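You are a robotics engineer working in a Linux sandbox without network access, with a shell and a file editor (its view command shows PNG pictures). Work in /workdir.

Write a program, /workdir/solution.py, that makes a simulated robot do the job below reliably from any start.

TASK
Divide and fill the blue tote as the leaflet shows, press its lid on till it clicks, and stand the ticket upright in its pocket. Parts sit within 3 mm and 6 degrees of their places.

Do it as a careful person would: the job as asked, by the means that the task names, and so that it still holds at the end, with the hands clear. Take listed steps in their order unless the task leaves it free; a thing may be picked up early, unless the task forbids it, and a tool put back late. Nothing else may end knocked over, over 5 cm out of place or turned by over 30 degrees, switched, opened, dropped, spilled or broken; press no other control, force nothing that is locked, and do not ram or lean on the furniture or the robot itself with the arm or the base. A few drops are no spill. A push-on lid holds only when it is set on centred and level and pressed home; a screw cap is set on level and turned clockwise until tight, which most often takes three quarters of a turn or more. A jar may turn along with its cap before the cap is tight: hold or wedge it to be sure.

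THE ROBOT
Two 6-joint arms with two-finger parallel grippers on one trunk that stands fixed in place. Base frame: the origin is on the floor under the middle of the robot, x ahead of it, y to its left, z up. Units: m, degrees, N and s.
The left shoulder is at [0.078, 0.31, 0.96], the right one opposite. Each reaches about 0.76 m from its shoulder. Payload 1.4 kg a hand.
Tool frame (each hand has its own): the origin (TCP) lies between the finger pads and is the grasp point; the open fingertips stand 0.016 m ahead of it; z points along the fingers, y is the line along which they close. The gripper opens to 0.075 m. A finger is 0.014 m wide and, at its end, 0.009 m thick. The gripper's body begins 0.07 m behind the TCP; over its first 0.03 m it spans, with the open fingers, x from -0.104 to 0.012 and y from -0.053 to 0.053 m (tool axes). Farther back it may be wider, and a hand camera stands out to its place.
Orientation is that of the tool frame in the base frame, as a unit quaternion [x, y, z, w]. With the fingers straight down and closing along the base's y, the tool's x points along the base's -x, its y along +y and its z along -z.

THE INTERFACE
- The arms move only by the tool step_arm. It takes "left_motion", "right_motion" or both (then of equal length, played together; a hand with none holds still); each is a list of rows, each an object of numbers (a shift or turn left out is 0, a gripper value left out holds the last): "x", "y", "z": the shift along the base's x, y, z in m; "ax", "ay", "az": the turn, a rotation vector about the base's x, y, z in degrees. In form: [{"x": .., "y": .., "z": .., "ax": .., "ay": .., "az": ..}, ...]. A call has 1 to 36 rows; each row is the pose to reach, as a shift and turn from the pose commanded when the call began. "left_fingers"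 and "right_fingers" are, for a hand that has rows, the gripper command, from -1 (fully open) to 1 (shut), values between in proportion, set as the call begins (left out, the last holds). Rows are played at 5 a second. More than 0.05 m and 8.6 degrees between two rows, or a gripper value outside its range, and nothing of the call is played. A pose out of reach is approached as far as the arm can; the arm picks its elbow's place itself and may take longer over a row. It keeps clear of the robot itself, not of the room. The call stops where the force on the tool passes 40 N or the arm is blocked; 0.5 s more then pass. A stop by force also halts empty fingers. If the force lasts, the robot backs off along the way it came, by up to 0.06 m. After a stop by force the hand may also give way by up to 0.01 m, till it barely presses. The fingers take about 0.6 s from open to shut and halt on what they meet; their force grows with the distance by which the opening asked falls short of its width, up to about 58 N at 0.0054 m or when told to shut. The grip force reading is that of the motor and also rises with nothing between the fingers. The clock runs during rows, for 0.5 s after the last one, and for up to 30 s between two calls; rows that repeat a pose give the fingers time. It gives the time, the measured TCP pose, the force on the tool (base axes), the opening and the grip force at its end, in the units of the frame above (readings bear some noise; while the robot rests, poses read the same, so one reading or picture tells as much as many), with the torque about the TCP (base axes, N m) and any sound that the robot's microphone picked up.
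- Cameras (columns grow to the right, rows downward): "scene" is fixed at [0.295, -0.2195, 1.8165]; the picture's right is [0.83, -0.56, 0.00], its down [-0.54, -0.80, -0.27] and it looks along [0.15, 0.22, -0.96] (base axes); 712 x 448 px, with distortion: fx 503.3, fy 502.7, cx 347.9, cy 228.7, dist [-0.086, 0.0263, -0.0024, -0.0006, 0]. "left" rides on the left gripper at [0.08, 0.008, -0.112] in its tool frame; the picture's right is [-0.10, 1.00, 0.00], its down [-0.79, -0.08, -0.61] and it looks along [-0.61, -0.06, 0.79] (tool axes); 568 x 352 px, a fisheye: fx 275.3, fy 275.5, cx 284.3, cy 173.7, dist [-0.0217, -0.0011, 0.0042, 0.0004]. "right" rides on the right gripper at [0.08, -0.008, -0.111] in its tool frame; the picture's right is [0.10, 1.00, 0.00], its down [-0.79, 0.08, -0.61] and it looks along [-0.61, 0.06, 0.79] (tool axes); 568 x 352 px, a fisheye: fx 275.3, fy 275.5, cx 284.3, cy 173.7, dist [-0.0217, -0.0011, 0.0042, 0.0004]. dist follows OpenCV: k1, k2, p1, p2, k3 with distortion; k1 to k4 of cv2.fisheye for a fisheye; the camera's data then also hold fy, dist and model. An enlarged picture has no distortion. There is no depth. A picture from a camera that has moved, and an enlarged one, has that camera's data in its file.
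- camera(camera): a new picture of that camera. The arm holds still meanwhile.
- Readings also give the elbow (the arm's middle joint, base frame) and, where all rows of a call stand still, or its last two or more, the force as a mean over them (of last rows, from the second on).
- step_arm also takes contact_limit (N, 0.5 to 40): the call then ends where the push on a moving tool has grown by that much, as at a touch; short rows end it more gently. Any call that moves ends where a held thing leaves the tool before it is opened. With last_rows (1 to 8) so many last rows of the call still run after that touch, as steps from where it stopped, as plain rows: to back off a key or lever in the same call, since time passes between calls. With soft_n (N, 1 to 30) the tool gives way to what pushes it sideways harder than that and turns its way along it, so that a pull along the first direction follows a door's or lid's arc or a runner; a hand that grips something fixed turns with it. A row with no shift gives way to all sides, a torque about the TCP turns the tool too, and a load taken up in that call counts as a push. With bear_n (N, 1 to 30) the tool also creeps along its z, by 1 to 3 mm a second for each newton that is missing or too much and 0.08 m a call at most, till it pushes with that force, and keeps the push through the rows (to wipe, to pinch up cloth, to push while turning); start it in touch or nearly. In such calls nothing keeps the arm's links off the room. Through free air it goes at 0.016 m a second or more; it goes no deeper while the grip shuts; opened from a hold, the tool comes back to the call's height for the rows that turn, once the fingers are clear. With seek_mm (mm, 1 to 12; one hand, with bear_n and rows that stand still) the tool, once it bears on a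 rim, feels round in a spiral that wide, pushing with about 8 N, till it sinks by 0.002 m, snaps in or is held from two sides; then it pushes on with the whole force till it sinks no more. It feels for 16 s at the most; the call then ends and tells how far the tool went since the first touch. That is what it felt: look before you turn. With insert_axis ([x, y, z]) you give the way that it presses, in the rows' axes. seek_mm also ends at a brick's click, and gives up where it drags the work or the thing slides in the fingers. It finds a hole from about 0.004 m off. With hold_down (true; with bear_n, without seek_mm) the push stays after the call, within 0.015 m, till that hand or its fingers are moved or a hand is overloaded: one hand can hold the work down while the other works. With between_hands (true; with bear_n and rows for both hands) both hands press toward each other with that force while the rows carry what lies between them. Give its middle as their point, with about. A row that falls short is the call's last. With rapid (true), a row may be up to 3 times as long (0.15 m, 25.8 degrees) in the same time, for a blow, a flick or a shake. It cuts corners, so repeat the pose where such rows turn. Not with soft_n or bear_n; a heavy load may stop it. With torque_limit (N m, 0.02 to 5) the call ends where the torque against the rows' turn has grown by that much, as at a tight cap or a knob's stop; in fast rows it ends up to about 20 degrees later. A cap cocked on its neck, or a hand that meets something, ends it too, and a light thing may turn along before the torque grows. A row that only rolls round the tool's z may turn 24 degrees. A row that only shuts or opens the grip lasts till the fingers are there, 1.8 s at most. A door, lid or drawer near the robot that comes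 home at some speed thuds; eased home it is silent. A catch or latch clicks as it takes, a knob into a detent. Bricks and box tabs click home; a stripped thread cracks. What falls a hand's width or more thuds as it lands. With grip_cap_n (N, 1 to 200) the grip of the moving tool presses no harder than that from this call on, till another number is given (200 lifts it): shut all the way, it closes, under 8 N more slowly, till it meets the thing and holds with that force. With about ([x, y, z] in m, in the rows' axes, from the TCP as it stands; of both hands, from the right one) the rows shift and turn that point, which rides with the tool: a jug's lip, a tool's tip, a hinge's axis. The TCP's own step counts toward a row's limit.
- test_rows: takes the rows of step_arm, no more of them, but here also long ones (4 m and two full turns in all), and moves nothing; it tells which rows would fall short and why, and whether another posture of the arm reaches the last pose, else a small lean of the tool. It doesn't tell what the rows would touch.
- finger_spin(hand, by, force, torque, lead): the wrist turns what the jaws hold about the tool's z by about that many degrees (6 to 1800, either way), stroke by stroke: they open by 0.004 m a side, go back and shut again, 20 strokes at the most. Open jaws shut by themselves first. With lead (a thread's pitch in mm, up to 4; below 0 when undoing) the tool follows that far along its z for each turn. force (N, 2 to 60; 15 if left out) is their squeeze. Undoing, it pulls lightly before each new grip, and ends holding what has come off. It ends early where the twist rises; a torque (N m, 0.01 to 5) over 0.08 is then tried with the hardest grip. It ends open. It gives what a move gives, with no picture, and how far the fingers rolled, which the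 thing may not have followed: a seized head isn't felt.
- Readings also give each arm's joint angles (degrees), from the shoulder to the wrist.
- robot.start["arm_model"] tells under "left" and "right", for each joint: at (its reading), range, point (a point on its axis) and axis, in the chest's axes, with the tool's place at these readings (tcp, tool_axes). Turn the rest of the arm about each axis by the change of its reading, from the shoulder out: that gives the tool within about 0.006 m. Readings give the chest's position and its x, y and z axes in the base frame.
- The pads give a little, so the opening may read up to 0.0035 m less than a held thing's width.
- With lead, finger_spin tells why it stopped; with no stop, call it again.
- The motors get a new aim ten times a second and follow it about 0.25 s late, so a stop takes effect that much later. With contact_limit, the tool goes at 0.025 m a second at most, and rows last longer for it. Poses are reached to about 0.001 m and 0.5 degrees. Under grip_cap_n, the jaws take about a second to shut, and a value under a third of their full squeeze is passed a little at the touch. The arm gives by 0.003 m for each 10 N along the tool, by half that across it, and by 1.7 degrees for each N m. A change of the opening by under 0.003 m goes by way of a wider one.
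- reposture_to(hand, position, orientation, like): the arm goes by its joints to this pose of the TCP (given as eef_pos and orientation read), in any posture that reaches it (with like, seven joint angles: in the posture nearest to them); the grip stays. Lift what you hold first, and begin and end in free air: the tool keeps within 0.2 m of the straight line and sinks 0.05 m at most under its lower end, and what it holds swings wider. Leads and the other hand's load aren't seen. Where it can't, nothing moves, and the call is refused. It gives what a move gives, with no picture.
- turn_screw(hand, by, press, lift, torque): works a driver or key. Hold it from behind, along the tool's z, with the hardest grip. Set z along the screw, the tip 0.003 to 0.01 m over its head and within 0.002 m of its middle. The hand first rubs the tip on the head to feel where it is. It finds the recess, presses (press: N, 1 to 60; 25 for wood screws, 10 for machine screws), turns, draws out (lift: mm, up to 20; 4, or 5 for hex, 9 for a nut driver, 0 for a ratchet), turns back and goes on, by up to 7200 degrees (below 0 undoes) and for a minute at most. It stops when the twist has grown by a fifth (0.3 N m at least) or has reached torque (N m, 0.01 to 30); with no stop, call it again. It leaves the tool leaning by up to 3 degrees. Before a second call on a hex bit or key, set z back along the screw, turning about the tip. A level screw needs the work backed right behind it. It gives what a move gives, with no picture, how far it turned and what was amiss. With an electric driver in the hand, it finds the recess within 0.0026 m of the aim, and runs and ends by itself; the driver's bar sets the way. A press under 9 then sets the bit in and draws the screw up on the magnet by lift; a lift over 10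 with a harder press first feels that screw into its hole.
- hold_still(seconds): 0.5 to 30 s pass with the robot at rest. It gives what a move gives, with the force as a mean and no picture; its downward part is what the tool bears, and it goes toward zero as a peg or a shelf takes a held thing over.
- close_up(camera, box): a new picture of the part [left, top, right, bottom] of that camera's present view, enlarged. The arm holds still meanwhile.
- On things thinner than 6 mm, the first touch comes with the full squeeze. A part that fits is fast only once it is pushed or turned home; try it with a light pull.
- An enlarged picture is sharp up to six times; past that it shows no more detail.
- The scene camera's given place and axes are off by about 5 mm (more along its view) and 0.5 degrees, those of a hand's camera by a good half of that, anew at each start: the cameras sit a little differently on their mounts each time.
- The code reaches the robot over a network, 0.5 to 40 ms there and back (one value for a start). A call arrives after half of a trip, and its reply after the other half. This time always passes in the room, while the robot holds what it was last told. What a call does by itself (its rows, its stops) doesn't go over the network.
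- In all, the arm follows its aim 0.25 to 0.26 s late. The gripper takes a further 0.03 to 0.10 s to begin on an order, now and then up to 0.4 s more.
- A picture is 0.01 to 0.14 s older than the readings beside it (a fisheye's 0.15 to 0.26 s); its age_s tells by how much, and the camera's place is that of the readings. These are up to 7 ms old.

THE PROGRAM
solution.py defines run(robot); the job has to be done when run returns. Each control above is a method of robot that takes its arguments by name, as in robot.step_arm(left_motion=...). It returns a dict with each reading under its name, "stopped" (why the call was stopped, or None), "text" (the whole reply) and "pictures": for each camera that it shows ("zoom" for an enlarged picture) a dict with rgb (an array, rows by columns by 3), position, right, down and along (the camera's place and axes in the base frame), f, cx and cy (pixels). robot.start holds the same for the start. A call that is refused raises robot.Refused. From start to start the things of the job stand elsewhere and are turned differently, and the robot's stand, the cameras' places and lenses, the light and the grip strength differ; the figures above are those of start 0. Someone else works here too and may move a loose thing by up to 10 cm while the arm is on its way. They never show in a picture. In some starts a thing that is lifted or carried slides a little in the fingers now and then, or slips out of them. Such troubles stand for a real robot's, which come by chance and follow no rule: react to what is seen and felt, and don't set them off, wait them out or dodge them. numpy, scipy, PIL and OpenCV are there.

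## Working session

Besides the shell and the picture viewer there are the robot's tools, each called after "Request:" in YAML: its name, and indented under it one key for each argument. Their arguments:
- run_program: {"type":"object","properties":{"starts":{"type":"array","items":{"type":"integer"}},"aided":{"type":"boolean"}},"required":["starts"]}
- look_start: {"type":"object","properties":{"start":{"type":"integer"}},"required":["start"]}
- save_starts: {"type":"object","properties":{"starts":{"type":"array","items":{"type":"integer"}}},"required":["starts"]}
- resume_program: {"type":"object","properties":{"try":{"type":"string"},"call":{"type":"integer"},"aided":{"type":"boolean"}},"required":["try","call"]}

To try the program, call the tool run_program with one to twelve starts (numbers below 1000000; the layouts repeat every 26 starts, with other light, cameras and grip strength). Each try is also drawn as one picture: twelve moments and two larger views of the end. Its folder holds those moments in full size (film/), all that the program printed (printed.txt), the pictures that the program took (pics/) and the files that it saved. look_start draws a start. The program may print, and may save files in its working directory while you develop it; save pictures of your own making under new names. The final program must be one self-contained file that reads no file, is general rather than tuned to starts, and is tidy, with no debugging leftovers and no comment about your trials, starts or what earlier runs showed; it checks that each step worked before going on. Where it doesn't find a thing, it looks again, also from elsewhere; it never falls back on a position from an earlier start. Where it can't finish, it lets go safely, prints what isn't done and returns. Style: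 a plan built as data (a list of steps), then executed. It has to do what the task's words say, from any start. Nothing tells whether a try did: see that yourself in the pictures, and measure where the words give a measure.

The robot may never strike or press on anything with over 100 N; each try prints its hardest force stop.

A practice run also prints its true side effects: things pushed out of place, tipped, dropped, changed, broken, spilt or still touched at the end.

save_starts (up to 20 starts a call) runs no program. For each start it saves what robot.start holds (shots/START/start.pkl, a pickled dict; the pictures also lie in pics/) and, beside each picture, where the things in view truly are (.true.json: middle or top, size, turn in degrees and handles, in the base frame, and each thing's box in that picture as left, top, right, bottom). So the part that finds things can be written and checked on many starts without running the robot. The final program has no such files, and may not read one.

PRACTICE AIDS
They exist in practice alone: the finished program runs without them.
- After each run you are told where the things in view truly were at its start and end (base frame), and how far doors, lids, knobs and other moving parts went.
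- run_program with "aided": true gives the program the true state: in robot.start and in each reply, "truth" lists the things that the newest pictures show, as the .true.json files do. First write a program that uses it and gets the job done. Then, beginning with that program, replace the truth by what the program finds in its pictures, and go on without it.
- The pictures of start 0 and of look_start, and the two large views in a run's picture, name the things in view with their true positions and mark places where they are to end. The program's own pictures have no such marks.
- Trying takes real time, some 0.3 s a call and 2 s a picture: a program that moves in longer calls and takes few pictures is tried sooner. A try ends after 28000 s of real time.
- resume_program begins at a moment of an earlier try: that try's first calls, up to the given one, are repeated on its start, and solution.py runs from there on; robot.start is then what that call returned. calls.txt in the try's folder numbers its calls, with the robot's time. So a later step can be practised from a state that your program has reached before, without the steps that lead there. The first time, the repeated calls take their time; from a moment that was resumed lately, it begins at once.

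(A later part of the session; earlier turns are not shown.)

Request:
run_program:
  starts: [261,262,263,264,265,266,267,268,269,271,272,273]

```text
start 261: the program ran to its end; ended at 879 s after 428 calls; force stops 0; side effects: none; picture: runs/059_start261/film.png
truly, at the start (base frame, m): blue tote middle [0.347, 0.189, 0.765], turned -6.0 degrees; long divider middle [0.355, 0.385, 0.765], turned -123.0 degrees; short divider middle [0.419, 0.343, 0.765], turned -123.0 degrees; long divider middle [0.387, 0.364, 0.765], turned -123.0 degrees; short divider middle [0.45, 0.323, 0.765], turned -123.0 degrees; blacked spacer tube middle [0.405, -0.161, 0.77], turned -32.0 degrees; blacked spacer tube middle [0.525, -0.192, 0.77], turned -96.0 degrees; blacked spacer tube middle [0.581, -0.136, 0.77], turned -21.0 degrees; grooved chrome ferrule middle [0.496, -0.128, 0.77], turned 3.0 degrees; grooved chrome ferrule middle [0.552, 0.046, 0.77], turned -94.0 degrees; grooved chrome ferrule middle [0.591, -0.057, 0.77], turned -174.0 degrees; anodised grip sleeve middle [0.512, -0.034, 0.77], turned -156.0 degrees; anodised grip sleeve middle [0.434, -0.234, 0.77], turned -174.0 degrees; anodised grip sleeve middle [0.509, 0.126, 0.77], turned 89.0 degrees; batch ticket middle [0.323, 0.405, 0.768], turned -123.0 degrees; tote lid middle [0.355, -0.038, 0.767], turned 96.0 degrees
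truly, at the end (base frame, m): blue tote middle [0.348, 0.19, 0.765], turned -20.0 degrees; long divider middle [0.341, 0.173, 0.766], turned 160.0 degrees; short divider middle [0.329, 0.203, 0.766], turned 70.0 degrees; long divider middle [0.354, 0.208, 0.766], turned 160.0 degrees; short divider middle [0.369, 0.188, 0.766], turned 70.0 degrees; blacked spacer tube middle [0.296, 0.173, 0.777], turned 23.0 degrees; blacked spacer tube middle [0.335, 0.159, 0.777], turned -40.0 degrees; blacked spacer tube middle [0.375, 0.143, 0.777], turned 19.0 degrees; grooved chrome ferrule middle [0.348, 0.19, 0.777], turned 42.0 degrees; grooved chrome ferrule middle [0.307, 0.206, 0.777], turned -134.0 degrees; anodised grip sleeve middle [0.321, 0.242, 0.777], turned -146.0 degrees; anodised grip sleeve middle [0.4, 0.214, 0.777], turned -164.0 degrees; anodised grip sleeve middle [0.36, 0.227, 0.777], turned 145.0 degrees; batch ticket middle [0.328, 0.136, 0.769], turned 160.0 degrees; tote lid middle [0.349, 0.195, 0.808], turned 160.0 degrees; divider stand middle [0.385, 0.365, 0.749], turned -123.0 degrees
Trouble while trying to stand a black tube in its cell: the black tube wasn't where it had been
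The tote is filled and shut, and the ticket stands in its pocket.

start 262: the program ran to its end; ended at 1077 s after 492 calls; force stops 0; side effects: none; picture: runs/059_start262/film.png
truly, at the start (base frame, m): blue tote middle [0.372, 0.063, 0.765], turned -3.0 degrees; long divider middle [0.355, 0.266, 0.765], turned -95.0 degrees; short divider middle [0.431, 0.258, 0.765], turned -95.0 degrees; long divider middle [0.393, 0.262, 0.765], turned -95.0 degrees; short divider middle [0.469, 0.255, 0.765], turned -95.0 degrees; blacked spacer tube middle [0.399, -0.188, 0.77], turned 169.0 degrees; blacked spacer tube middle [0.388, -0.099, 0.77], turned 46.0 degrees; blacked spacer tube middle [0.333, -0.132, 0.77], turned 115.0 degrees; grooved chrome ferrule middle [0.405, -0.358, 0.77], turned 140.0 degrees; grooved chrome ferrule middle [0.342, -0.367, 0.77], turned 125.0 degrees; grooved chrome ferrule middle [0.299, -0.285, 0.77], turned 142.0 degrees; anodised grip sleeve middle [0.457, -0.172, 0.77], turned 98.0 degrees; anodised grip sleeve middle [0.32, -0.211, 0.77], turned 78.0 degrees; anodised grip sleeve middle [0.61, -0.228, 0.77], turned 177.0 degrees; batch ticket middle [0.318, 0.269, 0.768], turned -95.0 degrees; tote lid middle [0.543, 0.039, 0.767], turned -178.0 degrees
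truly, at the end (base frame, m): blue tote middle [0.373, 0.063, 0.765], turned -36.0 degrees; long divider middle [0.362, 0.048, 0.766], turned 144.0 degrees; short divider middle [0.358, 0.08, 0.766], turned 54.0 degrees; long divider middle [0.384, 0.078, 0.766], turned 144.0 degrees; short divider middle [0.394, 0.054, 0.766], turned 54.0 degrees; blacked spacer tube middle [0.317, 0.06, 0.777], turned -130.0 degrees; blacked spacer tube middle [0.353, 0.035, 0.777], turned 69.0 degrees; blacked spacer tube middle [0.388, 0.01, 0.777], turned 137.0 degrees; grooved chrome ferrule middle [0.373, 0.064, 0.777], turned -152.0 degrees; grooved chrome ferrule middle [0.338, 0.09, 0.777], turned -169.0 degrees; grooved chrome ferrule middle [0.408, 0.039, 0.777], turned -78.0 degrees; anodised grip sleeve middle [0.396, 0.095, 0.777], turned 135.0 degrees; anodised grip sleeve middle [0.432, 0.07, 0.777], turned 101.0 degrees; anodised grip sleeve middle [0.362, 0.122, 0.777], turned -85.0 degrees; batch ticket middle [0.34, 0.016, 0.769], turned 144.0 degrees; tote lid middle [0.376, 0.067, 0.808], turned 144.0 degrees
Trouble while trying to stand a black tube in its cell: the right arm stopped: stopped in row 9 (right hand): the held thing left the tool; the commanded pose is now the measured one
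The tote is filled and shut, and the ticket stands in its pocket.

start 263: the program ran to its end; ended at 984 s after 463 calls; force stops 0; side effects: none; picture: runs/059_start263/film.png
truly, at the start (base frame, m): blue tote middle [0.38, 0.044, 0.765], turned -92.0 degrees; long divider middle [0.393, 0.262, 0.765], turned -73.0 degrees; short divider middle [0.466, 0.284, 0.765], turned -73.0 degrees; long divider middle [0.429, 0.273, 0.765], turned -73.0 degrees; short divider middle [0.502, 0.295, 0.765], turned -73.0 degrees; blacked spacer tube middle [0.268, 0.073, 0.77], turned -153.0 degrees; blacked spacer tube middle [0.315, -0.099, 0.77], turned 11.0 degrees; blacked spacer tube middle [0.366, -0.234, 0.77], turned 95.0 degrees; grooved chrome ferrule middle [0.333, -0.337, 0.77], turned 104.0 degrees; grooved chrome ferrule middle [0.316, -0.195, 0.77], turned -109.0 degrees; grooved chrome ferrule middle [0.521, 0.148, 0.77], turned -131.0 degrees; anodised grip sleeve middle [0.558, -0.295, 0.77], turned 42.0 degrees; anodised grip sleeve middle [0.558, -0.088, 0.77], turned 24.0 degrees; anodised grip sleeve middle [0.429, -0.189, 0.77], turned 79.0 degrees; batch ticket middle [0.356, 0.252, 0.768], turned -73.0 degrees; tote lid middle [0.551, 0.033, 0.767], turned -88.0 degrees
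truly, at the end (base frame, m): blue tote middle [0.382, 0.044, 0.765], turned -35.0 degrees; long divider middle [0.393, 0.059, 0.766], turned -35.0 degrees; short divider middle [0.368, 0.06, 0.766], turned 55.0 degrees; long divider middle [0.371, 0.029, 0.766], turned -35.0 degrees; short divider middle [0.403, 0.036, 0.766], turned 55.0 degrees; blacked spacer tube middle [0.396, -0.008, 0.777], turned 156.0 degrees; blacked spacer tube middle [0.363, 0.015, 0.777], turned 34.0 degrees; blacked spacer tube middle [0.327, 0.039, 0.777], turned 133.0 degrees; grooved chrome ferrule middle [0.347, 0.07, 0.777], turned 172.0 degrees; grooved chrome ferrule middle [0.417, 0.019, 0.777], turned -56.0 degrees; grooved chrome ferrule middle [0.382, 0.044, 0.777], turned 147.0 degrees; anodised grip sleeve middle [0.404, 0.076, 0.777], turned 96.0 degrees; anodised grip sleeve middle [0.441, 0.054, 0.777], turned 18.0 degrees; anodised grip sleeve middle [0.371, 0.101, 0.777], turned 162.0 degrees; batch ticket middle [0.35, -0.004, 0.769], turned 145.0 degrees; tote lid middle [0.385, 0.048, 0.808], turned -35.0 degrees
The tote is filled and shut, and the ticket stands in its pocket.

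start 264: the program ran to its end; ended at 2266 s after 1216 calls; force stops 0; side effects: none; picture: runs/059_start264/film.png
truly, at the start (base frame, m): blue tote middle [0.43, 0.152, 0.765], turned 127.0 degrees; long divider middle [0.402, 0.4, 0.765], turned -100.0 degrees; short divider middle [0.477, 0.387, 0.765], turned -100.0 degrees; long divider middle [0.439, 0.394, 0.765], turned -100.0 degrees; short divider middle [0.514, 0.38, 0.765], turned -100.0 degrees; blacked spacer tube middle [0.321, -0.066, 0.77], turned 20.0 degrees; blacked spacer tube middle [0.573, -0.001, 0.77], turned -165.0 degrees; blacked spacer tube middle [0.39, -0.079, 0.77], turned 104.0 degrees; grooved chrome ferrule middle [0.467, -0.273, 0.77], turned 58.0 degrees; grooved chrome ferrule middle [0.595, -0.066, 0.77], turned -162.0 degrees; grooved chrome ferrule middle [0.582, 0.243, 0.77], turned -90.0 degrees; anodised grip sleeve middle [0.593, -0.182, 0.77], turned -148.0 degrees; anodised grip sleeve middle [0.456, -0.054, 0.77], turned 86.0 degrees; anodised grip sleeve middle [0.525, -0.171, 0.77], turned 8.0 degrees; batch ticket middle [0.364, 0.407, 0.768], turned -100.0 degrees; tote lid middle [0.61, 0.116, 0.767], turned -79.0 degrees
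truly, at the end (base frame, m): blue tote middle [0.433, 0.144, 0.765], turned 152.0 degrees; long divider middle [0.442, 0.161, 0.766], turned 152.0 degrees; short divider middle [0.45, 0.129, 0.766], turned -118.0 degrees; long divider middle [0.425, 0.128, 0.766], turned 152.0 degrees; short divider middle [0.412, 0.15, 0.766], turned -118.0 degrees; blacked spacer tube middle [0.486, 0.153, 0.777], turned 107.0 degrees; blacked spacer tube middle [0.411, 0.196, 0.777], turned -162.0 degrees; blacked spacer tube middle [0.448, 0.174, 0.777], turned -178.0 degrees; grooved chrome ferrule middle [0.471, 0.124, 0.777], turned 117.0 degrees; grooved chrome ferrule middle [0.396, 0.165, 0.777], turned -129.0 degrees; anodised grip sleeve middle [0.377, 0.13, 0.777], turned -162.0 degrees; anodised grip sleeve middle [0.414, 0.111, 0.777], turned 104.0 degrees; anodised grip sleeve middle [0.452, 0.09, 0.777], turned 25.0 degrees; batch ticket middle [0.338, 0.414, 0.741], turned -101.0 degrees; tote lid middle [0.431, 0.139, 0.809], turned 151.0 degrees; divider stand middle [0.487, 0.3, 0.751], turned -24.0 degrees
Trouble while trying to stand a red sleeve in its cell: the red sleeve wasn't where it had been
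Trouble while trying to stand the ticket in its pocket: the ticket doesn't go into the pocket
Trouble while trying to stand the ticket in its pocket: the ticket doesn't go into the pocket
Trouble while trying to stand the ticket in its pocket: the ticket doesn't go into the pocket
Trouble while trying to stand the ticket in its pocket: the ticket doesn't go into the pocket
Trouble while trying to stand the ticket in its pocket: the ticket doesn't go into the pocket
Trouble while trying to stand the ticket in its pocket: the ticket doesn't go into the pocket
Trouble while trying to stand the ticket in its pocket: the ticket doesn't go into the pocket
Trouble while trying to stand the ticket in its pocket: the ticket doesn't go into the pocket
Trouble while trying to stand the ticket in its pocket: the ticket doesn't go into the pocket
Not done: stand the ticket in its pocket; see that the ticket stands upright

start 265: the program ran to its end; ended at 1125 s after 541 calls; force stops 0; side effects: none; picture: runs/059_start265/film.png
truly, at the start (base frame, m): blue tote middle [0.427, 0.14, 0.765], turned -90.0 degrees; long divider middle [0.419, 0.392, 0.765], turned -103.0 degrees; short divider middle [0.494, 0.375, 0.765], turned -103.0 degrees; long divider middle [0.457, 0.383, 0.765], turned -103.0 degrees; short divider middle [0.531, 0.366, 0.765], turned -103.0 degrees; blacked spacer tube middle [0.465, -0.029, 0.77], turned -138.0 degrees; blacked spacer tube middle [0.321, 0.177, 0.77], turned -14.0 degrees; blacked spacer tube middle [0.596, -0.11, 0.77], turned 9.0 degrees; grooved chrome ferrule middle [0.397, -0.027, 0.77], turned -66.0 degrees; grooved chrome ferrule middle [0.568, -0.005, 0.77], turned 139.0 degrees; grooved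 chrome ferrule middle [0.478, -0.107, 0.77], turned 40.0 degrees; anodised grip sleeve middle [0.517, -0.199, 0.77], turned -158.0 degrees; anodised grip sleeve middle [0.341, 0.264, 0.77], turned -28.0 degrees; anodised grip sleeve middle [0.41, -0.129, 0.77], turned 166.0 degrees; batch ticket middle [0.383, 0.401, 0.768], turned -103.0 degrees; tote lid middle [0.593, 0.116, 0.767], turned -102.0 degrees
truly, at the end (base frame, m): blue tote middle [0.429, 0.139, 0.765], turned -24.0 degrees; long divider middle [0.421, 0.122, 0.766], turned 156.0 degrees; short divider middle [0.412, 0.152, 0.766], turned 66.0 degrees; long divider middle [0.436, 0.156, 0.766], turned 156.0 degrees; short divider middle [0.45, 0.135, 0.766], turned 67.0 degrees; blacked spacer tube middle [0.415, 0.106, 0.777], turned -100.0 degrees; blacked spacer tube middle [0.374, 0.123, 0.777], turned -22.0 degrees; grooved chrome ferrule middle [0.428, 0.139, 0.777], turned -103.0 degrees; grooved chrome ferrule middle [0.39, 0.158, 0.777], turned 78.0 degrees; anodised grip sleeve middle [0.482, 0.159, 0.777], turned -135.0 degrees; anodised grip sleeve middle [0.405, 0.192, 0.777], turned -36.0 degrees; anodised grip sleeve middle [0.444, 0.175, 0.777], turned -99.0 degrees; batch ticket middle [0.407, 0.086, 0.769], turned 156.0 degrees; tote lid middle [0.431, 0.144, 0.808], turned 157.0 degrees; divider stand middle [0.453, 0.384, 0.749], turned -103.0 degrees; nail box middle [0.402, -0.595, 0.751], turned -82.0 degrees
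The tote is filled and shut, and the ticket stands in its pocket.

start 266: the program ran to its end; ended at 904 s after 420 calls; force stops 0; side effects: none; picture: runs/059_start266/film.png
truly, at the start (base frame, m): blue tote middle [0.388, 0.071, 0.765], turned 92.0 degrees; long divider middle [0.378, 0.329, 0.765], turned -85.0 degrees; short divider middle [0.453, 0.335, 0.765], turned -85.0 degrees; long divider middle [0.416, 0.332, 0.765], turned -85.0 degrees; short divider middle [0.491, 0.339, 0.765], turned -85.0 degrees; blacked spacer tube middle [0.373, 0.231, 0.77], turned -172.0 degrees; blacked spacer tube middle [0.499, -0.127, 0.77], turned 80.0 degrees; blacked spacer tube middle [0.485, -0.208, 0.77], turned 168.0 degrees; grooved chrome ferrule middle [0.417, -0.107, 0.77], turned 13.0 degrees; grooved chrome ferrule middle [0.37, -0.294, 0.77], turned -103.0 degrees; grooved chrome ferrule middle [0.61, 0.253, 0.77], turned -61.0 degrees; anodised grip sleeve middle [0.395, -0.237, 0.77], turned 15.0 degrees; anodised grip sleeve middle [0.624, -0.056, 0.77], turned -34.0 degrees; anodised grip sleeve middle [0.357, -0.101, 0.77], turned 100.0 degrees; batch ticket middle [0.34, 0.326, 0.768], turned -85.0 degrees; tote lid middle [0.594, 0.09, 0.767], turned -90.0 degrees
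truly, at the end (base frame, m): blue tote middle [0.385, 0.079, 0.765], turned 145.0 degrees; long divider middle [0.374, 0.064, 0.766], turned 145.0 degrees; short divider middle [0.399, 0.062, 0.766], turned -125.0 degrees; long divider middle [0.396, 0.094, 0.766], turned 145.0 degrees; short divider middle [0.364, 0.086, 0.766], turned -125.0 degrees; blacked spacer tube middle [0.369, 0.131, 0.777], turned -134.0 degrees; blacked spacer tube middle [0.44, 0.083, 0.777], turned 90.0 degrees; blacked spacer tube middle [0.404, 0.107, 0.777], turned -153.0 degrees; grooved chrome ferrule middle [0.385, 0.079, 0.777], turned 38.0 degrees; grooved chrome ferrule middle [0.421, 0.057, 0.777], turned -49.0 degrees; anodised grip sleeve middle [0.398, 0.024, 0.777], turned -6.0 degrees; anodised grip sleeve middle [0.363, 0.047, 0.777], turned 124.0 degrees; batch ticket middle [0.419, 0.126, 0.769], turned -35.0 degrees; tote lid middle [0.382, 0.075, 0.808], turned -35.0 degrees; divider stand middle [0.419, 0.332, 0.749], turned -85.0 degrees; nail box middle [0.402, -0.645, 0.751], turned -82.0 degrees
The tote is filled and shut, and the ticket stands in its pocket.

start 267: the program ran to its end; ended at 857 s after 336 calls; force stops 0; side effects: none; picture: runs/059_start267/film.png
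truly, at the start (base frame, m): blue tote middle [0.307, 0.045, 0.765], turned -60.0 degrees; long divider middle [0.345, 0.283, 0.765], turned -86.0 degrees; short divider middle [0.421, 0.289, 0.765], turned -86.0 degrees; long divider middle [0.383, 0.286, 0.765], turned -86.0 degrees; short divider middle [0.459, 0.292, 0.765], turned -86.0 degrees; blacked spacer tube middle [0.391, -0.268, 0.77], turned 19.0 degrees; blacked spacer tube middle [0.507, -0.068, 0.77], turned 140.0 degrees; blacked spacer tube middle [0.563, -0.317, 0.77], turned -46.0 degrees; grooved chrome ferrule middle [0.271, -0.134, 0.77], turned -123.0 degrees; grooved chrome ferrule middle [0.227, -0.282, 0.77], turned 7.0 degrees; grooved chrome ferrule middle [0.383, -0.206, 0.77], turned 88.0 degrees; anodised grip sleeve middle [0.256, -0.216, 0.77], turned -142.0 degrees; anodised grip sleeve middle [0.501, -0.191, 0.77], turned 13.0 degrees; anodised grip sleeve middle [0.544, -0.253, 0.77], turned 89.0 degrees; batch ticket middle [0.307, 0.281, 0.768], turned -86.0 degrees; tote lid middle [0.507, 0.108, 0.767], turned -98.0 degrees
truly, at the end (base frame, m): blue tote middle [0.342, 0.148, 0.78], turned -97.0 degrees; long divider middle [0.343, 0.278, 0.788], turned -86.0 degrees; short divider middle [0.419, 0.288, 0.765], turned -88.0 degrees; long divider middle [0.382, 0.284, 0.765], turned -88.0 degrees; short divider middle [0.458, 0.28, 0.765], turned -88.0 degrees; blacked spacer tube middle [0.391, -0.268, 0.77], turned 19.0 degrees; blacked spacer tube middle [0.507, -0.068, 0.77], turned 140.0 degrees; blacked spacer tube middle [0.563, -0.317, 0.77], turned -46.0 degrees; grooved chrome ferrule middle [0.271, -0.134, 0.77], turned -123.0 degrees; grooved chrome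 ferrule middle [0.227, -0.282, 0.77], turned 7.0 degrees; grooved chrome ferrule middle [0.383, -0.206, 0.77], turned 88.0 degrees; anodised grip sleeve middle [0.256, -0.216, 0.77], turned -142.0 degrees; anodised grip sleeve middle [0.501, -0.191, 0.77], turned 13.0 degrees; anodised grip sleeve middle [0.544, -0.253, 0.77], turned 89.0 degrees; batch ticket middle [0.306, 0.284, 0.768], turned -87.0 degrees; tote lid middle [0.507, 0.108, 0.767], turned -98.0 degrees
Trouble while trying to slot in a long divider: the tote can't be found
Trouble while trying to slot in a long divider: the tote can't be found
Trouble while trying to slot in a long divider: the tote wasn't where it had been
Trouble while trying to slot in a long divider: the tote can't be found
Trouble while trying to slot in a long divider: the tote can't be found
Trouble while trying to slot in a long divider: the tote can't be found
Trouble while trying to slot in a long divider: the tote wasn't where it had been
Trouble while trying to slot in a long divider: the tote can't be found
Trouble while trying to slot in a long divider: the tote can't be found
Not done: slot in a long divider; slot in a short divider; stand a red sleeve in its cell; see that a red sleeve has kept its place; stand a chrome ferrule in its cell; see that a chrome ferrule has kept its place; stand a black tube in its cell; see that a black tube has kept its place; press the lid on till it clicks; stand the ticket in its pocket; see that the ticket stands upright

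start 268: the program ran to its end; ended at 1404 s after 691 calls; force stops 0; side effects: none; picture: runs/059_start268/film.png
truly, at the start (base frame, m): blue tote middle [0.331, 0.177, 0.765], turned -68.0 degrees; long divider middle [0.289, 0.339, 0.765], turned -77.0 degrees; short divider middle [0.363, 0.356, 0.765], turned -77.0 degrees; long divider middle [0.326, 0.348, 0.765], turned -77.0 degrees; short divider middle [0.4, 0.365, 0.765], turned -77.0 degrees; blacked spacer tube middle [0.556, -0.15, 0.77], turned -77.0 degrees; blacked spacer tube middle [0.518, -0.096, 0.77], turned 80.0 degrees; blacked spacer tube middle [0.344, -0.055, 0.77], turned 18.0 degrees; grooved chrome ferrule middle [0.332, -0.349, 0.77], turned -134.0 degrees; grooved chrome ferrule middle [0.38, -0.171, 0.77], turned 90.0 degrees; grooved chrome ferrule middle [0.475, -0.144, 0.77], turned -3.0 degrees; anodised grip sleeve middle [0.258, -0.069, 0.77], turned 67.0 degrees; anodised grip sleeve middle [0.531, 0.02, 0.77], turned 102.0 degrees; anodised grip sleeve middle [0.357, -0.226, 0.77], turned 82.0 degrees; batch ticket middle [0.252, 0.33, 0.768], turned -77.0 degrees; tote lid middle [0.505, 0.152, 0.767], turned -98.0 degrees
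truly, at the end (base frame, m): blue tote middle [0.333, 0.179, 0.765], turned -23.0 degrees; long divider middle [0.325, 0.162, 0.766], turned -23.0 degrees; short divider middle [0.315, 0.193, 0.766], turned 67.0 degrees; long divider middle [0.34, 0.196, 0.766], turned 157.0 degrees; short divider middle [0.355, 0.176, 0.766], turned 67.0 degrees; blacked spacer tube middle [0.318, 0.146, 0.777], turned -29.0 degrees; blacked spacer tube middle [0.28, 0.164, 0.777], turned 133.0 degrees; blacked spacer tube middle [0.359, 0.13, 0.777], turned 28.0 degrees; grooved chrome ferrule middle [0.37, 0.164, 0.777], turned 11.0 degrees; grooved chrome ferrule middle [0.291, 0.198, 0.777], turned 143.0 degrees; grooved chrome ferrule middle [0.332, 0.181, 0.777], turned 50.0 degrees; anodised grip sleeve middle [0.31, 0.232, 0.777], turned 132.0 degrees; anodised grip sleeve middle [0.347, 0.215, 0.777], turned 169.0 degrees; anodised grip sleeve middle [0.39, 0.2, 0.777], turned 135.0 degrees; batch ticket middle [0.311, 0.126, 0.769], turned 157.0 degrees; tote lid middle [0.335, 0.184, 0.808], turned -23.0 degrees
Trouble while trying to stand a chrome ferrule in its cell: the right arm stopped: stopped in row 9 (right hand): the held thing left the tool; the commanded pose is now the measured one
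Trouble while trying to stand a black tube in its cell: the right arm stopped: stopped in row 9 (right hand): the held thing left the tool; the commanded pose is now the measured one
Trouble while trying to stand a black tube in its cell: the black tube wasn't where it had been
Trouble while trying to press the lid on till it clicks: the left arm stopped: stopped in row 9 (left hand): the held thing left the tool; the commanded pose is now the measured one
The tote is filled and shut, and the ticket stands in its pocket.

start 269: the program ran to its end; ended at 1046 s after 486 calls; force stops 0; side effects: none; picture: runs/059_start269/film.png
truly, at the start (base frame, m): blue tote middle [0.433, 0.179, 0.765], turned 61.0 degrees; long divider middle [0.475, 0.372, 0.765], turned -90.0 degrees; short divider middle [0.551, 0.372, 0.765], turned -90.0 degrees; long divider middle [0.513, 0.372, 0.765], turned -90.0 degrees; short divider middle [0.589, 0.372, 0.765], turned -90.0 degrees; blacked spacer tube middle [0.363, 0.356, 0.77], turned 29.0 degrees; blacked spacer tube middle [0.521, -0.198, 0.77], turned 83.0 degrees; blacked spacer tube middle [0.514, -0.094, 0.77], turned 109.0 degrees; grooved chrome ferrule middle [0.428, -0.101, 0.77], turned 135.0 degrees; grooved chrome ferrule middle [0.543, -0.27, 0.77], turned -170.0 degrees; grooved chrome ferrule middle [0.588, 0.245, 0.77], turned -119.0 degrees; anodised grip sleeve middle [0.353, -0.193, 0.77], turned -32.0 degrees; anodised grip sleeve middle [0.571, -0.132, 0.77], turned -144.0 degrees; anodised grip sleeve middle [0.384, -0.02, 0.77], turned -70.0 degrees; batch ticket middle [0.437, 0.371, 0.768], turned -90.0 degrees; tote lid middle [0.601, 0.103, 0.767], turned -93.0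 degrees
truly, at the end (base frame, m): blue tote middle [0.422, 0.177, 0.765], turned -16.0 degrees; long divider middle [0.426, 0.195, 0.766], turned 164.0 degrees; short divider middle [0.403, 0.188, 0.766], turned 74.0 degrees; long divider middle [0.416, 0.159, 0.766], turned 164.0 degrees; short divider middle [0.443, 0.177, 0.766], turned 75.0 degrees; blacked spacer tube middle [0.412, 0.145, 0.777], turned -60.0 degrees; blacked spacer tube middle [0.371, 0.156, 0.777], turned 128.0 degrees; blacked spacer tube middle [0.453, 0.132, 0.777], turned 124.0 degrees; grooved chrome ferrule middle [0.462, 0.165, 0.777], turned 104.0 degrees; grooved chrome ferrule middle [0.381, 0.189, 0.777], turned -91.0 degrees; grooved chrome ferrule middle [0.421, 0.178, 0.777], turned 166.0 degrees; anodised grip sleeve middle [0.391, 0.227, 0.777], turned 13.0 degrees; anodised grip sleeve middle [0.472, 0.204, 0.777], turned -100.0 degrees; anodised grip sleeve middle [0.433, 0.217, 0.777], turned 30.0 degrees; batch ticket middle [0.407, 0.122, 0.769], turned 165.0 degrees; tote lid middle [0.423, 0.182, 0.808], turned 165.0 degrees
Trouble while trying to stand a chrome ferrule in its cell: the chrome ferrule wasn't where it had been
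Trouble while trying to stand a black tube in its cell: the left arm stopped: stopped in row 9 (left hand): the held thing left the tool; the commanded pose is now the measured one
The tote is filled and shut, and the ticket stands in its pocket.

start 271: the program ran to its end; ended at 1500 s after 675 calls; force stops 0; side effects: none; picture: runs/059_start271/film.png
truly, at the start (base frame, m): blue tote middle [0.321, 0.146, 0.765], turned -82.0 degrees; long divider middle [0.34, 0.373, 0.765], turned -81.0 degrees; short divider middle [0.415, 0.384, 0.765], turned -81.0 degrees; long divider middle [0.377, 0.379, 0.765], turned -81.0 degrees; short divider middle [0.452, 0.39, 0.765], turned -81.0 degrees; blacked spacer tube middle [0.281, -0.128, 0.77], turned 11.0 degrees; blacked spacer tube middle [0.479, -0.152, 0.77], turned 85.0 degrees; blacked spacer tube middle [0.234, -0.032, 0.77], turned -174.0 degrees; grooved chrome ferrule middle [0.25, -0.22, 0.77], turned 22.0 degrees; grooved chrome ferrule middle [0.309, -0.04, 0.77], turned -98.0 degrees; grooved chrome ferrule middle [0.548, -0.162, 0.77], turned -128.0 degrees; anodised grip sleeve middle [0.405, -0.016, 0.77], turned -98.0 degrees; anodised grip sleeve middle [0.477, -0.085, 0.77], turned -4.0 degrees; anodised grip sleeve middle [0.546, -0.106, 0.77], turned 175.0 degrees; batch ticket middle [0.302, 0.367, 0.768], turned -81.0 degrees; tote lid middle [0.5, 0.196, 0.767], turned -85.0 degrees
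truly, at the end (base frame, m): blue tote middle [0.323, 0.155, 0.765], turned -21.0 degrees; long divider middle [0.316, 0.137, 0.766], turned 159.0 degrees; short divider middle [0.305, 0.167, 0.766], turned 69.0 degrees; long divider middle [0.329, 0.172, 0.766], turned 159.0 degrees; short divider middle [0.344, 0.152, 0.766], turned 69.0 degrees; blacked spacer tube middle [0.27, 0.138, 0.777], turned 36.0 degrees; blacked spacer tube middle [0.31, 0.122, 0.777], turned 126.0 degrees; blacked spacer tube middle [0.351, 0.107, 0.777], turned 167.0 degrees; grooved chrome ferrule middle [0.364, 0.138, 0.777], turned 46.0 degrees; grooved chrome ferrule middle [0.281, 0.169, 0.777], turned -62.0 degrees; grooved chrome ferrule middle [0.323, 0.156, 0.777], turned -91.0 degrees; anodised grip sleeve middle [0.336, 0.192, 0.777], turned 3.0 degrees; anodised grip sleeve middle [0.376, 0.178, 0.777], turned 9.0 degrees; anodised grip sleeve middle [0.299, 0.207, 0.777], turned -128.0 degrees; batch ticket middle [0.303, 0.1, 0.769], turned 159.0 degrees; tote lid middle [0.325, 0.159, 0.809], turned 160.0 degrees
Trouble while trying to slot in a long divider: the long divider isn't home in its slots
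Trouble while trying to stand a red sleeve in its cell: the red sleeve wasn't where it had been
Trouble while trying to stand a red sleeve in its cell: the right arm stopped: stopped in row 8 (right hand): the held thing left the tool; the commanded pose is now the measured one
Trouble while trying to stand a chrome ferrule in its cell: the right arm stopped: stopped in row 9 (right hand): the held thing left the tool; the commanded pose is now the measured one
Trouble while trying to stand a chrome ferrule in its cell: the right arm stopped: stopped in row 9 (right hand): the held thing left the tool; the commanded pose is now the measured one
Trouble while trying to stand a chrome ferrule in its cell: the left arm stopped: stopped in row 9 (left hand): the held thing left the tool; the commanded pose is now the measured one
The tote is filled and shut, and the ticket stands in its pocket.

start 272: the program ran to its end; ended at 992 s after 468 calls; force stops 0; side effects: none; picture: runs/059_start272/film.png
truly, at the start (base frame, m): blue tote middle [0.36, 0.116, 0.765], turned -164.0 degrees; long divider middle [0.432, 0.398, 0.765], turned -124.0 degrees; short divider middle [0.495, 0.356, 0.765], turned -124.0 degrees; long divider middle [0.463, 0.377, 0.765], turned -124.0 degrees; short divider middle [0.526, 0.334, 0.765], turned -124.0 degrees; blacked spacer tube middle [0.314, -0.184, 0.77], turned 171.0 degrees; blacked spacer tube middle [0.407, -0.211, 0.77], turned 147.0 degrees; blacked spacer tube middle [0.517, -0.152, 0.77], turned 6.0 degrees; grooved chrome ferrule middle [0.335, -0.003, 0.77], turned 100.0 degrees; grooved chrome ferrule middle [0.299, -0.128, 0.77], turned -50.0 degrees; grooved chrome ferrule middle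 [0.534, -0.038, 0.77], turned 53.0 degrees; anodised grip sleeve middle [0.405, -0.036, 0.77], turned 18.0 degrees; anodised grip sleeve middle [0.474, -0.067, 0.77], turned -24.0 degrees; anodised grip sleeve middle [0.544, 0.027, 0.77], turned -121.0 degrees; batch ticket middle [0.4, 0.42, 0.768], turned -124.0 degrees; tote lid middle [0.547, 0.141, 0.767], turned -88.0 degrees
truly, at the end (base frame, m): blue tote middle [0.361, 0.115, 0.765], turned 147.0 degrees; long divider middle [0.351, 0.1, 0.766], turned 147.0 degrees; short divider middle [0.34, 0.122, 0.766], turned -123.0 degrees; blacked spacer tube middle [0.343, 0.168, 0.777], turned -145.0 degrees; blacked spacer tube middle [0.414, 0.12, 0.777], turned 162.0 degrees; blacked spacer tube middle [0.38, 0.145, 0.777], turned 50.0 degrees; grooved chrome ferrule middle [0.361, 0.116, 0.777], turned 114.0 degrees; grooved chrome ferrule middle [0.326, 0.139, 0.777], turned -49.0 degrees; anodised grip sleeve middle [0.375, 0.057, 0.777], turned 32.0 degrees; anodised grip sleeve middle [0.339, 0.082, 0.777], turned 5.0 degrees; batch ticket middle [0.394, 0.164, 0.769], turned -33.0 degrees; tote lid middle [0.358, 0.11, 0.809], turned -33.0 degrees; divider stand middle [0.462, 0.378, 0.749], turned -124.0 degrees; nail box middle [0.352, -0.595, 0.751], turned -82.0 degrees; pin packet middle [0.437, -0.595, 0.749], turned -102.0 degrees; oil bottle middle [0.518, -0.615, 0.749], turned -85.0 degrees
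The tote is filled and shut, and the ticket stands in its pocket.

start 273: the program ran to its end; ended at 1162 s after 510 calls; force stops 0; side effects: none; picture: runs/059_start273/film.png
truly, at the start (base frame, m): blue tote middle [0.301, -0.013, 0.765], turned -6.0 degrees; long divider middle [0.384, 0.306, 0.765], turned -81.0 degrees; short divider middle [0.459, 0.318, 0.765], turned -81.0 degrees; long divider middle [0.421, 0.312, 0.765], turned -81.0 degrees; short divider middle [0.496, 0.324, 0.765], turned -81.0 degrees; blacked spacer tube middle [0.224, 0.111, 0.77], turned -120.0 degrees; blacked spacer tube middle [0.309, -0.242, 0.77], turned 35.0 degrees; blacked spacer tube middle [0.403, -0.144, 0.77], turned -39.0 degrees; grooved chrome ferrule middle [0.52, -0.267, 0.77], turned -168.0 degrees; grooved chrome ferrule middle [0.408, -0.283, 0.77], turned -117.0 degrees; grooved chrome ferrule middle [0.555, -0.148, 0.77], turned -88.0 degrees; anodised grip sleeve middle [0.465, -0.187, 0.77], turned 146.0 degrees; anodised grip sleeve middle [0.255, -0.142, 0.77], turned 24.0 degrees; anodised grip sleeve middle [0.52, 0.028, 0.77], turned -114.0 degrees; batch ticket middle [0.346, 0.3, 0.768], turned -81.0 degrees; tote lid middle [0.491, 0.158, 0.767], turned 7.0 degrees
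truly, at the end (base frame, m): blue tote middle [0.308, -0.012, 0.765], turned 150.0 degrees; long divider middle [0.318, 0.004, 0.766], turned -31.0 degrees; short divider middle [0.324, -0.028, 0.765], turned -120.0 degrees; long divider middle [0.299, -0.028, 0.765], turned -31.0 degrees; short divider middle [0.287, -0.005, 0.766], turned -120.0 degrees; blacked spacer tube middle [0.224, 0.111, 0.77], turned -120.0 degrees; blacked spacer tube middle [0.309, -0.242, 0.77], turned 35.0 degrees; blacked spacer tube middle [0.327, -0.123, 0.77], turned -39.0 degrees; grooved chrome ferrule middle [0.52, -0.267, 0.77], turned -168.0 degrees; grooved chrome ferrule middle [0.408, -0.283, 0.77], turned -117.0 degrees; grooved chrome ferrule middle [0.555, -0.148, 0.77], turned -88.0 degrees; anodised grip sleeve middle [0.473, -0.164, 0.757], turned -175.0 degrees; anodised grip sleeve middle [0.326, -0.069, 0.775], turned 53.0 degrees; anodised grip sleeve middle [0.289, -0.05, 0.776], turned -165.0 degrees; batch ticket middle [0.341, 0.3, 0.768], turned -81.0 degrees; tote lid middle [0.491, 0.158, 0.767], turned 7.0 degrees
Trouble while trying to stand a red sleeve in its cell: the right arm stopped: stopped in row 8 (right hand): the held thing left the tool; the commanded pose is now the measured one
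Trouble while trying to stand a red sleeve in its cell: the tote wasn't where it had been
Trouble while trying to stand a red sleeve in its cell: the tote wasn't where it had been
Trouble while trying to stand a red sleeve in its cell: the tote wasn't where it had been
Trouble while trying to stand a red sleeve in its cell: the hand doesn't come to rest over the tote
Trouble while trying to stand a red sleeve in its cell: the hand doesn't come to rest over the tote
Trouble while trying to stand a red sleeve in its cell: the right arm stopped: stopped in row 9 (right hand): the held thing left the tool; the commanded pose is now the measured one
Trouble while trying to stand a red sleeve in its cell: the tote wasn't where it had been
Trouble while trying to stand a red sleeve in its cell: the hand doesn't come to rest over the tote
Trouble while trying to stand a red sleeve in its cell: the hand doesn't come to rest over the tote
Not done: stand a red sleeve in its cell; see that a red sleeve has kept its place; stand a chrome ferrule in its cell; see that a chrome ferrule has kept its place; stand a black tube in its cell; see that a black tube has kept its place; press the lid on till it clicks; stand the ticket in its pocket; see that the ticket stands upright
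```

```bash
cd /workdir/runs; for s in 261 264 267 271 273; do stat -c '%y %n' 059_start$s/calls.txt; done; sed -n 38,60p 059_start267/calls.txt | tr '\n' ';'
```

```text
1970-01-01 00:00:00.000000000 +0000 059_start261/calls.txt
1970-01-01 00:00:00.000000000 +0000 059_start264/calls.txt
1970-01-01 00:00:00.000000000 +0000 059_start267/calls.txt
1970-01-01 00:00:00.000000000 +0000 059_start271/calls.txt
1970-01-01 00:00:00.000000000 +0000 059_start273/calls.txt
38 134.3 s close_up;39 134.4 s close_up;40 137.6 s step_arm;41 137.6 s close_up;42 137.7 s close_up;43 140.3 s step_arm;44 145.1 s step_arm;45 145.1 s close_up;46 145.1 s close_up;47 148.3 s step_arm;48 148.3 s close_up;49 148.4 s close_up;50 180.9 s step_arm;51 185.7 s step_arm;52 185.8 s close_up;53 188.6 s step_arm;54 188.6 s close_up;55 191.2 s step_arm;56 193.3 s step_arm;57 195.3 s step_arm;58 196.0 s step_arm;59 200.8 s step_arm;60 202.7 s step_arm;
```

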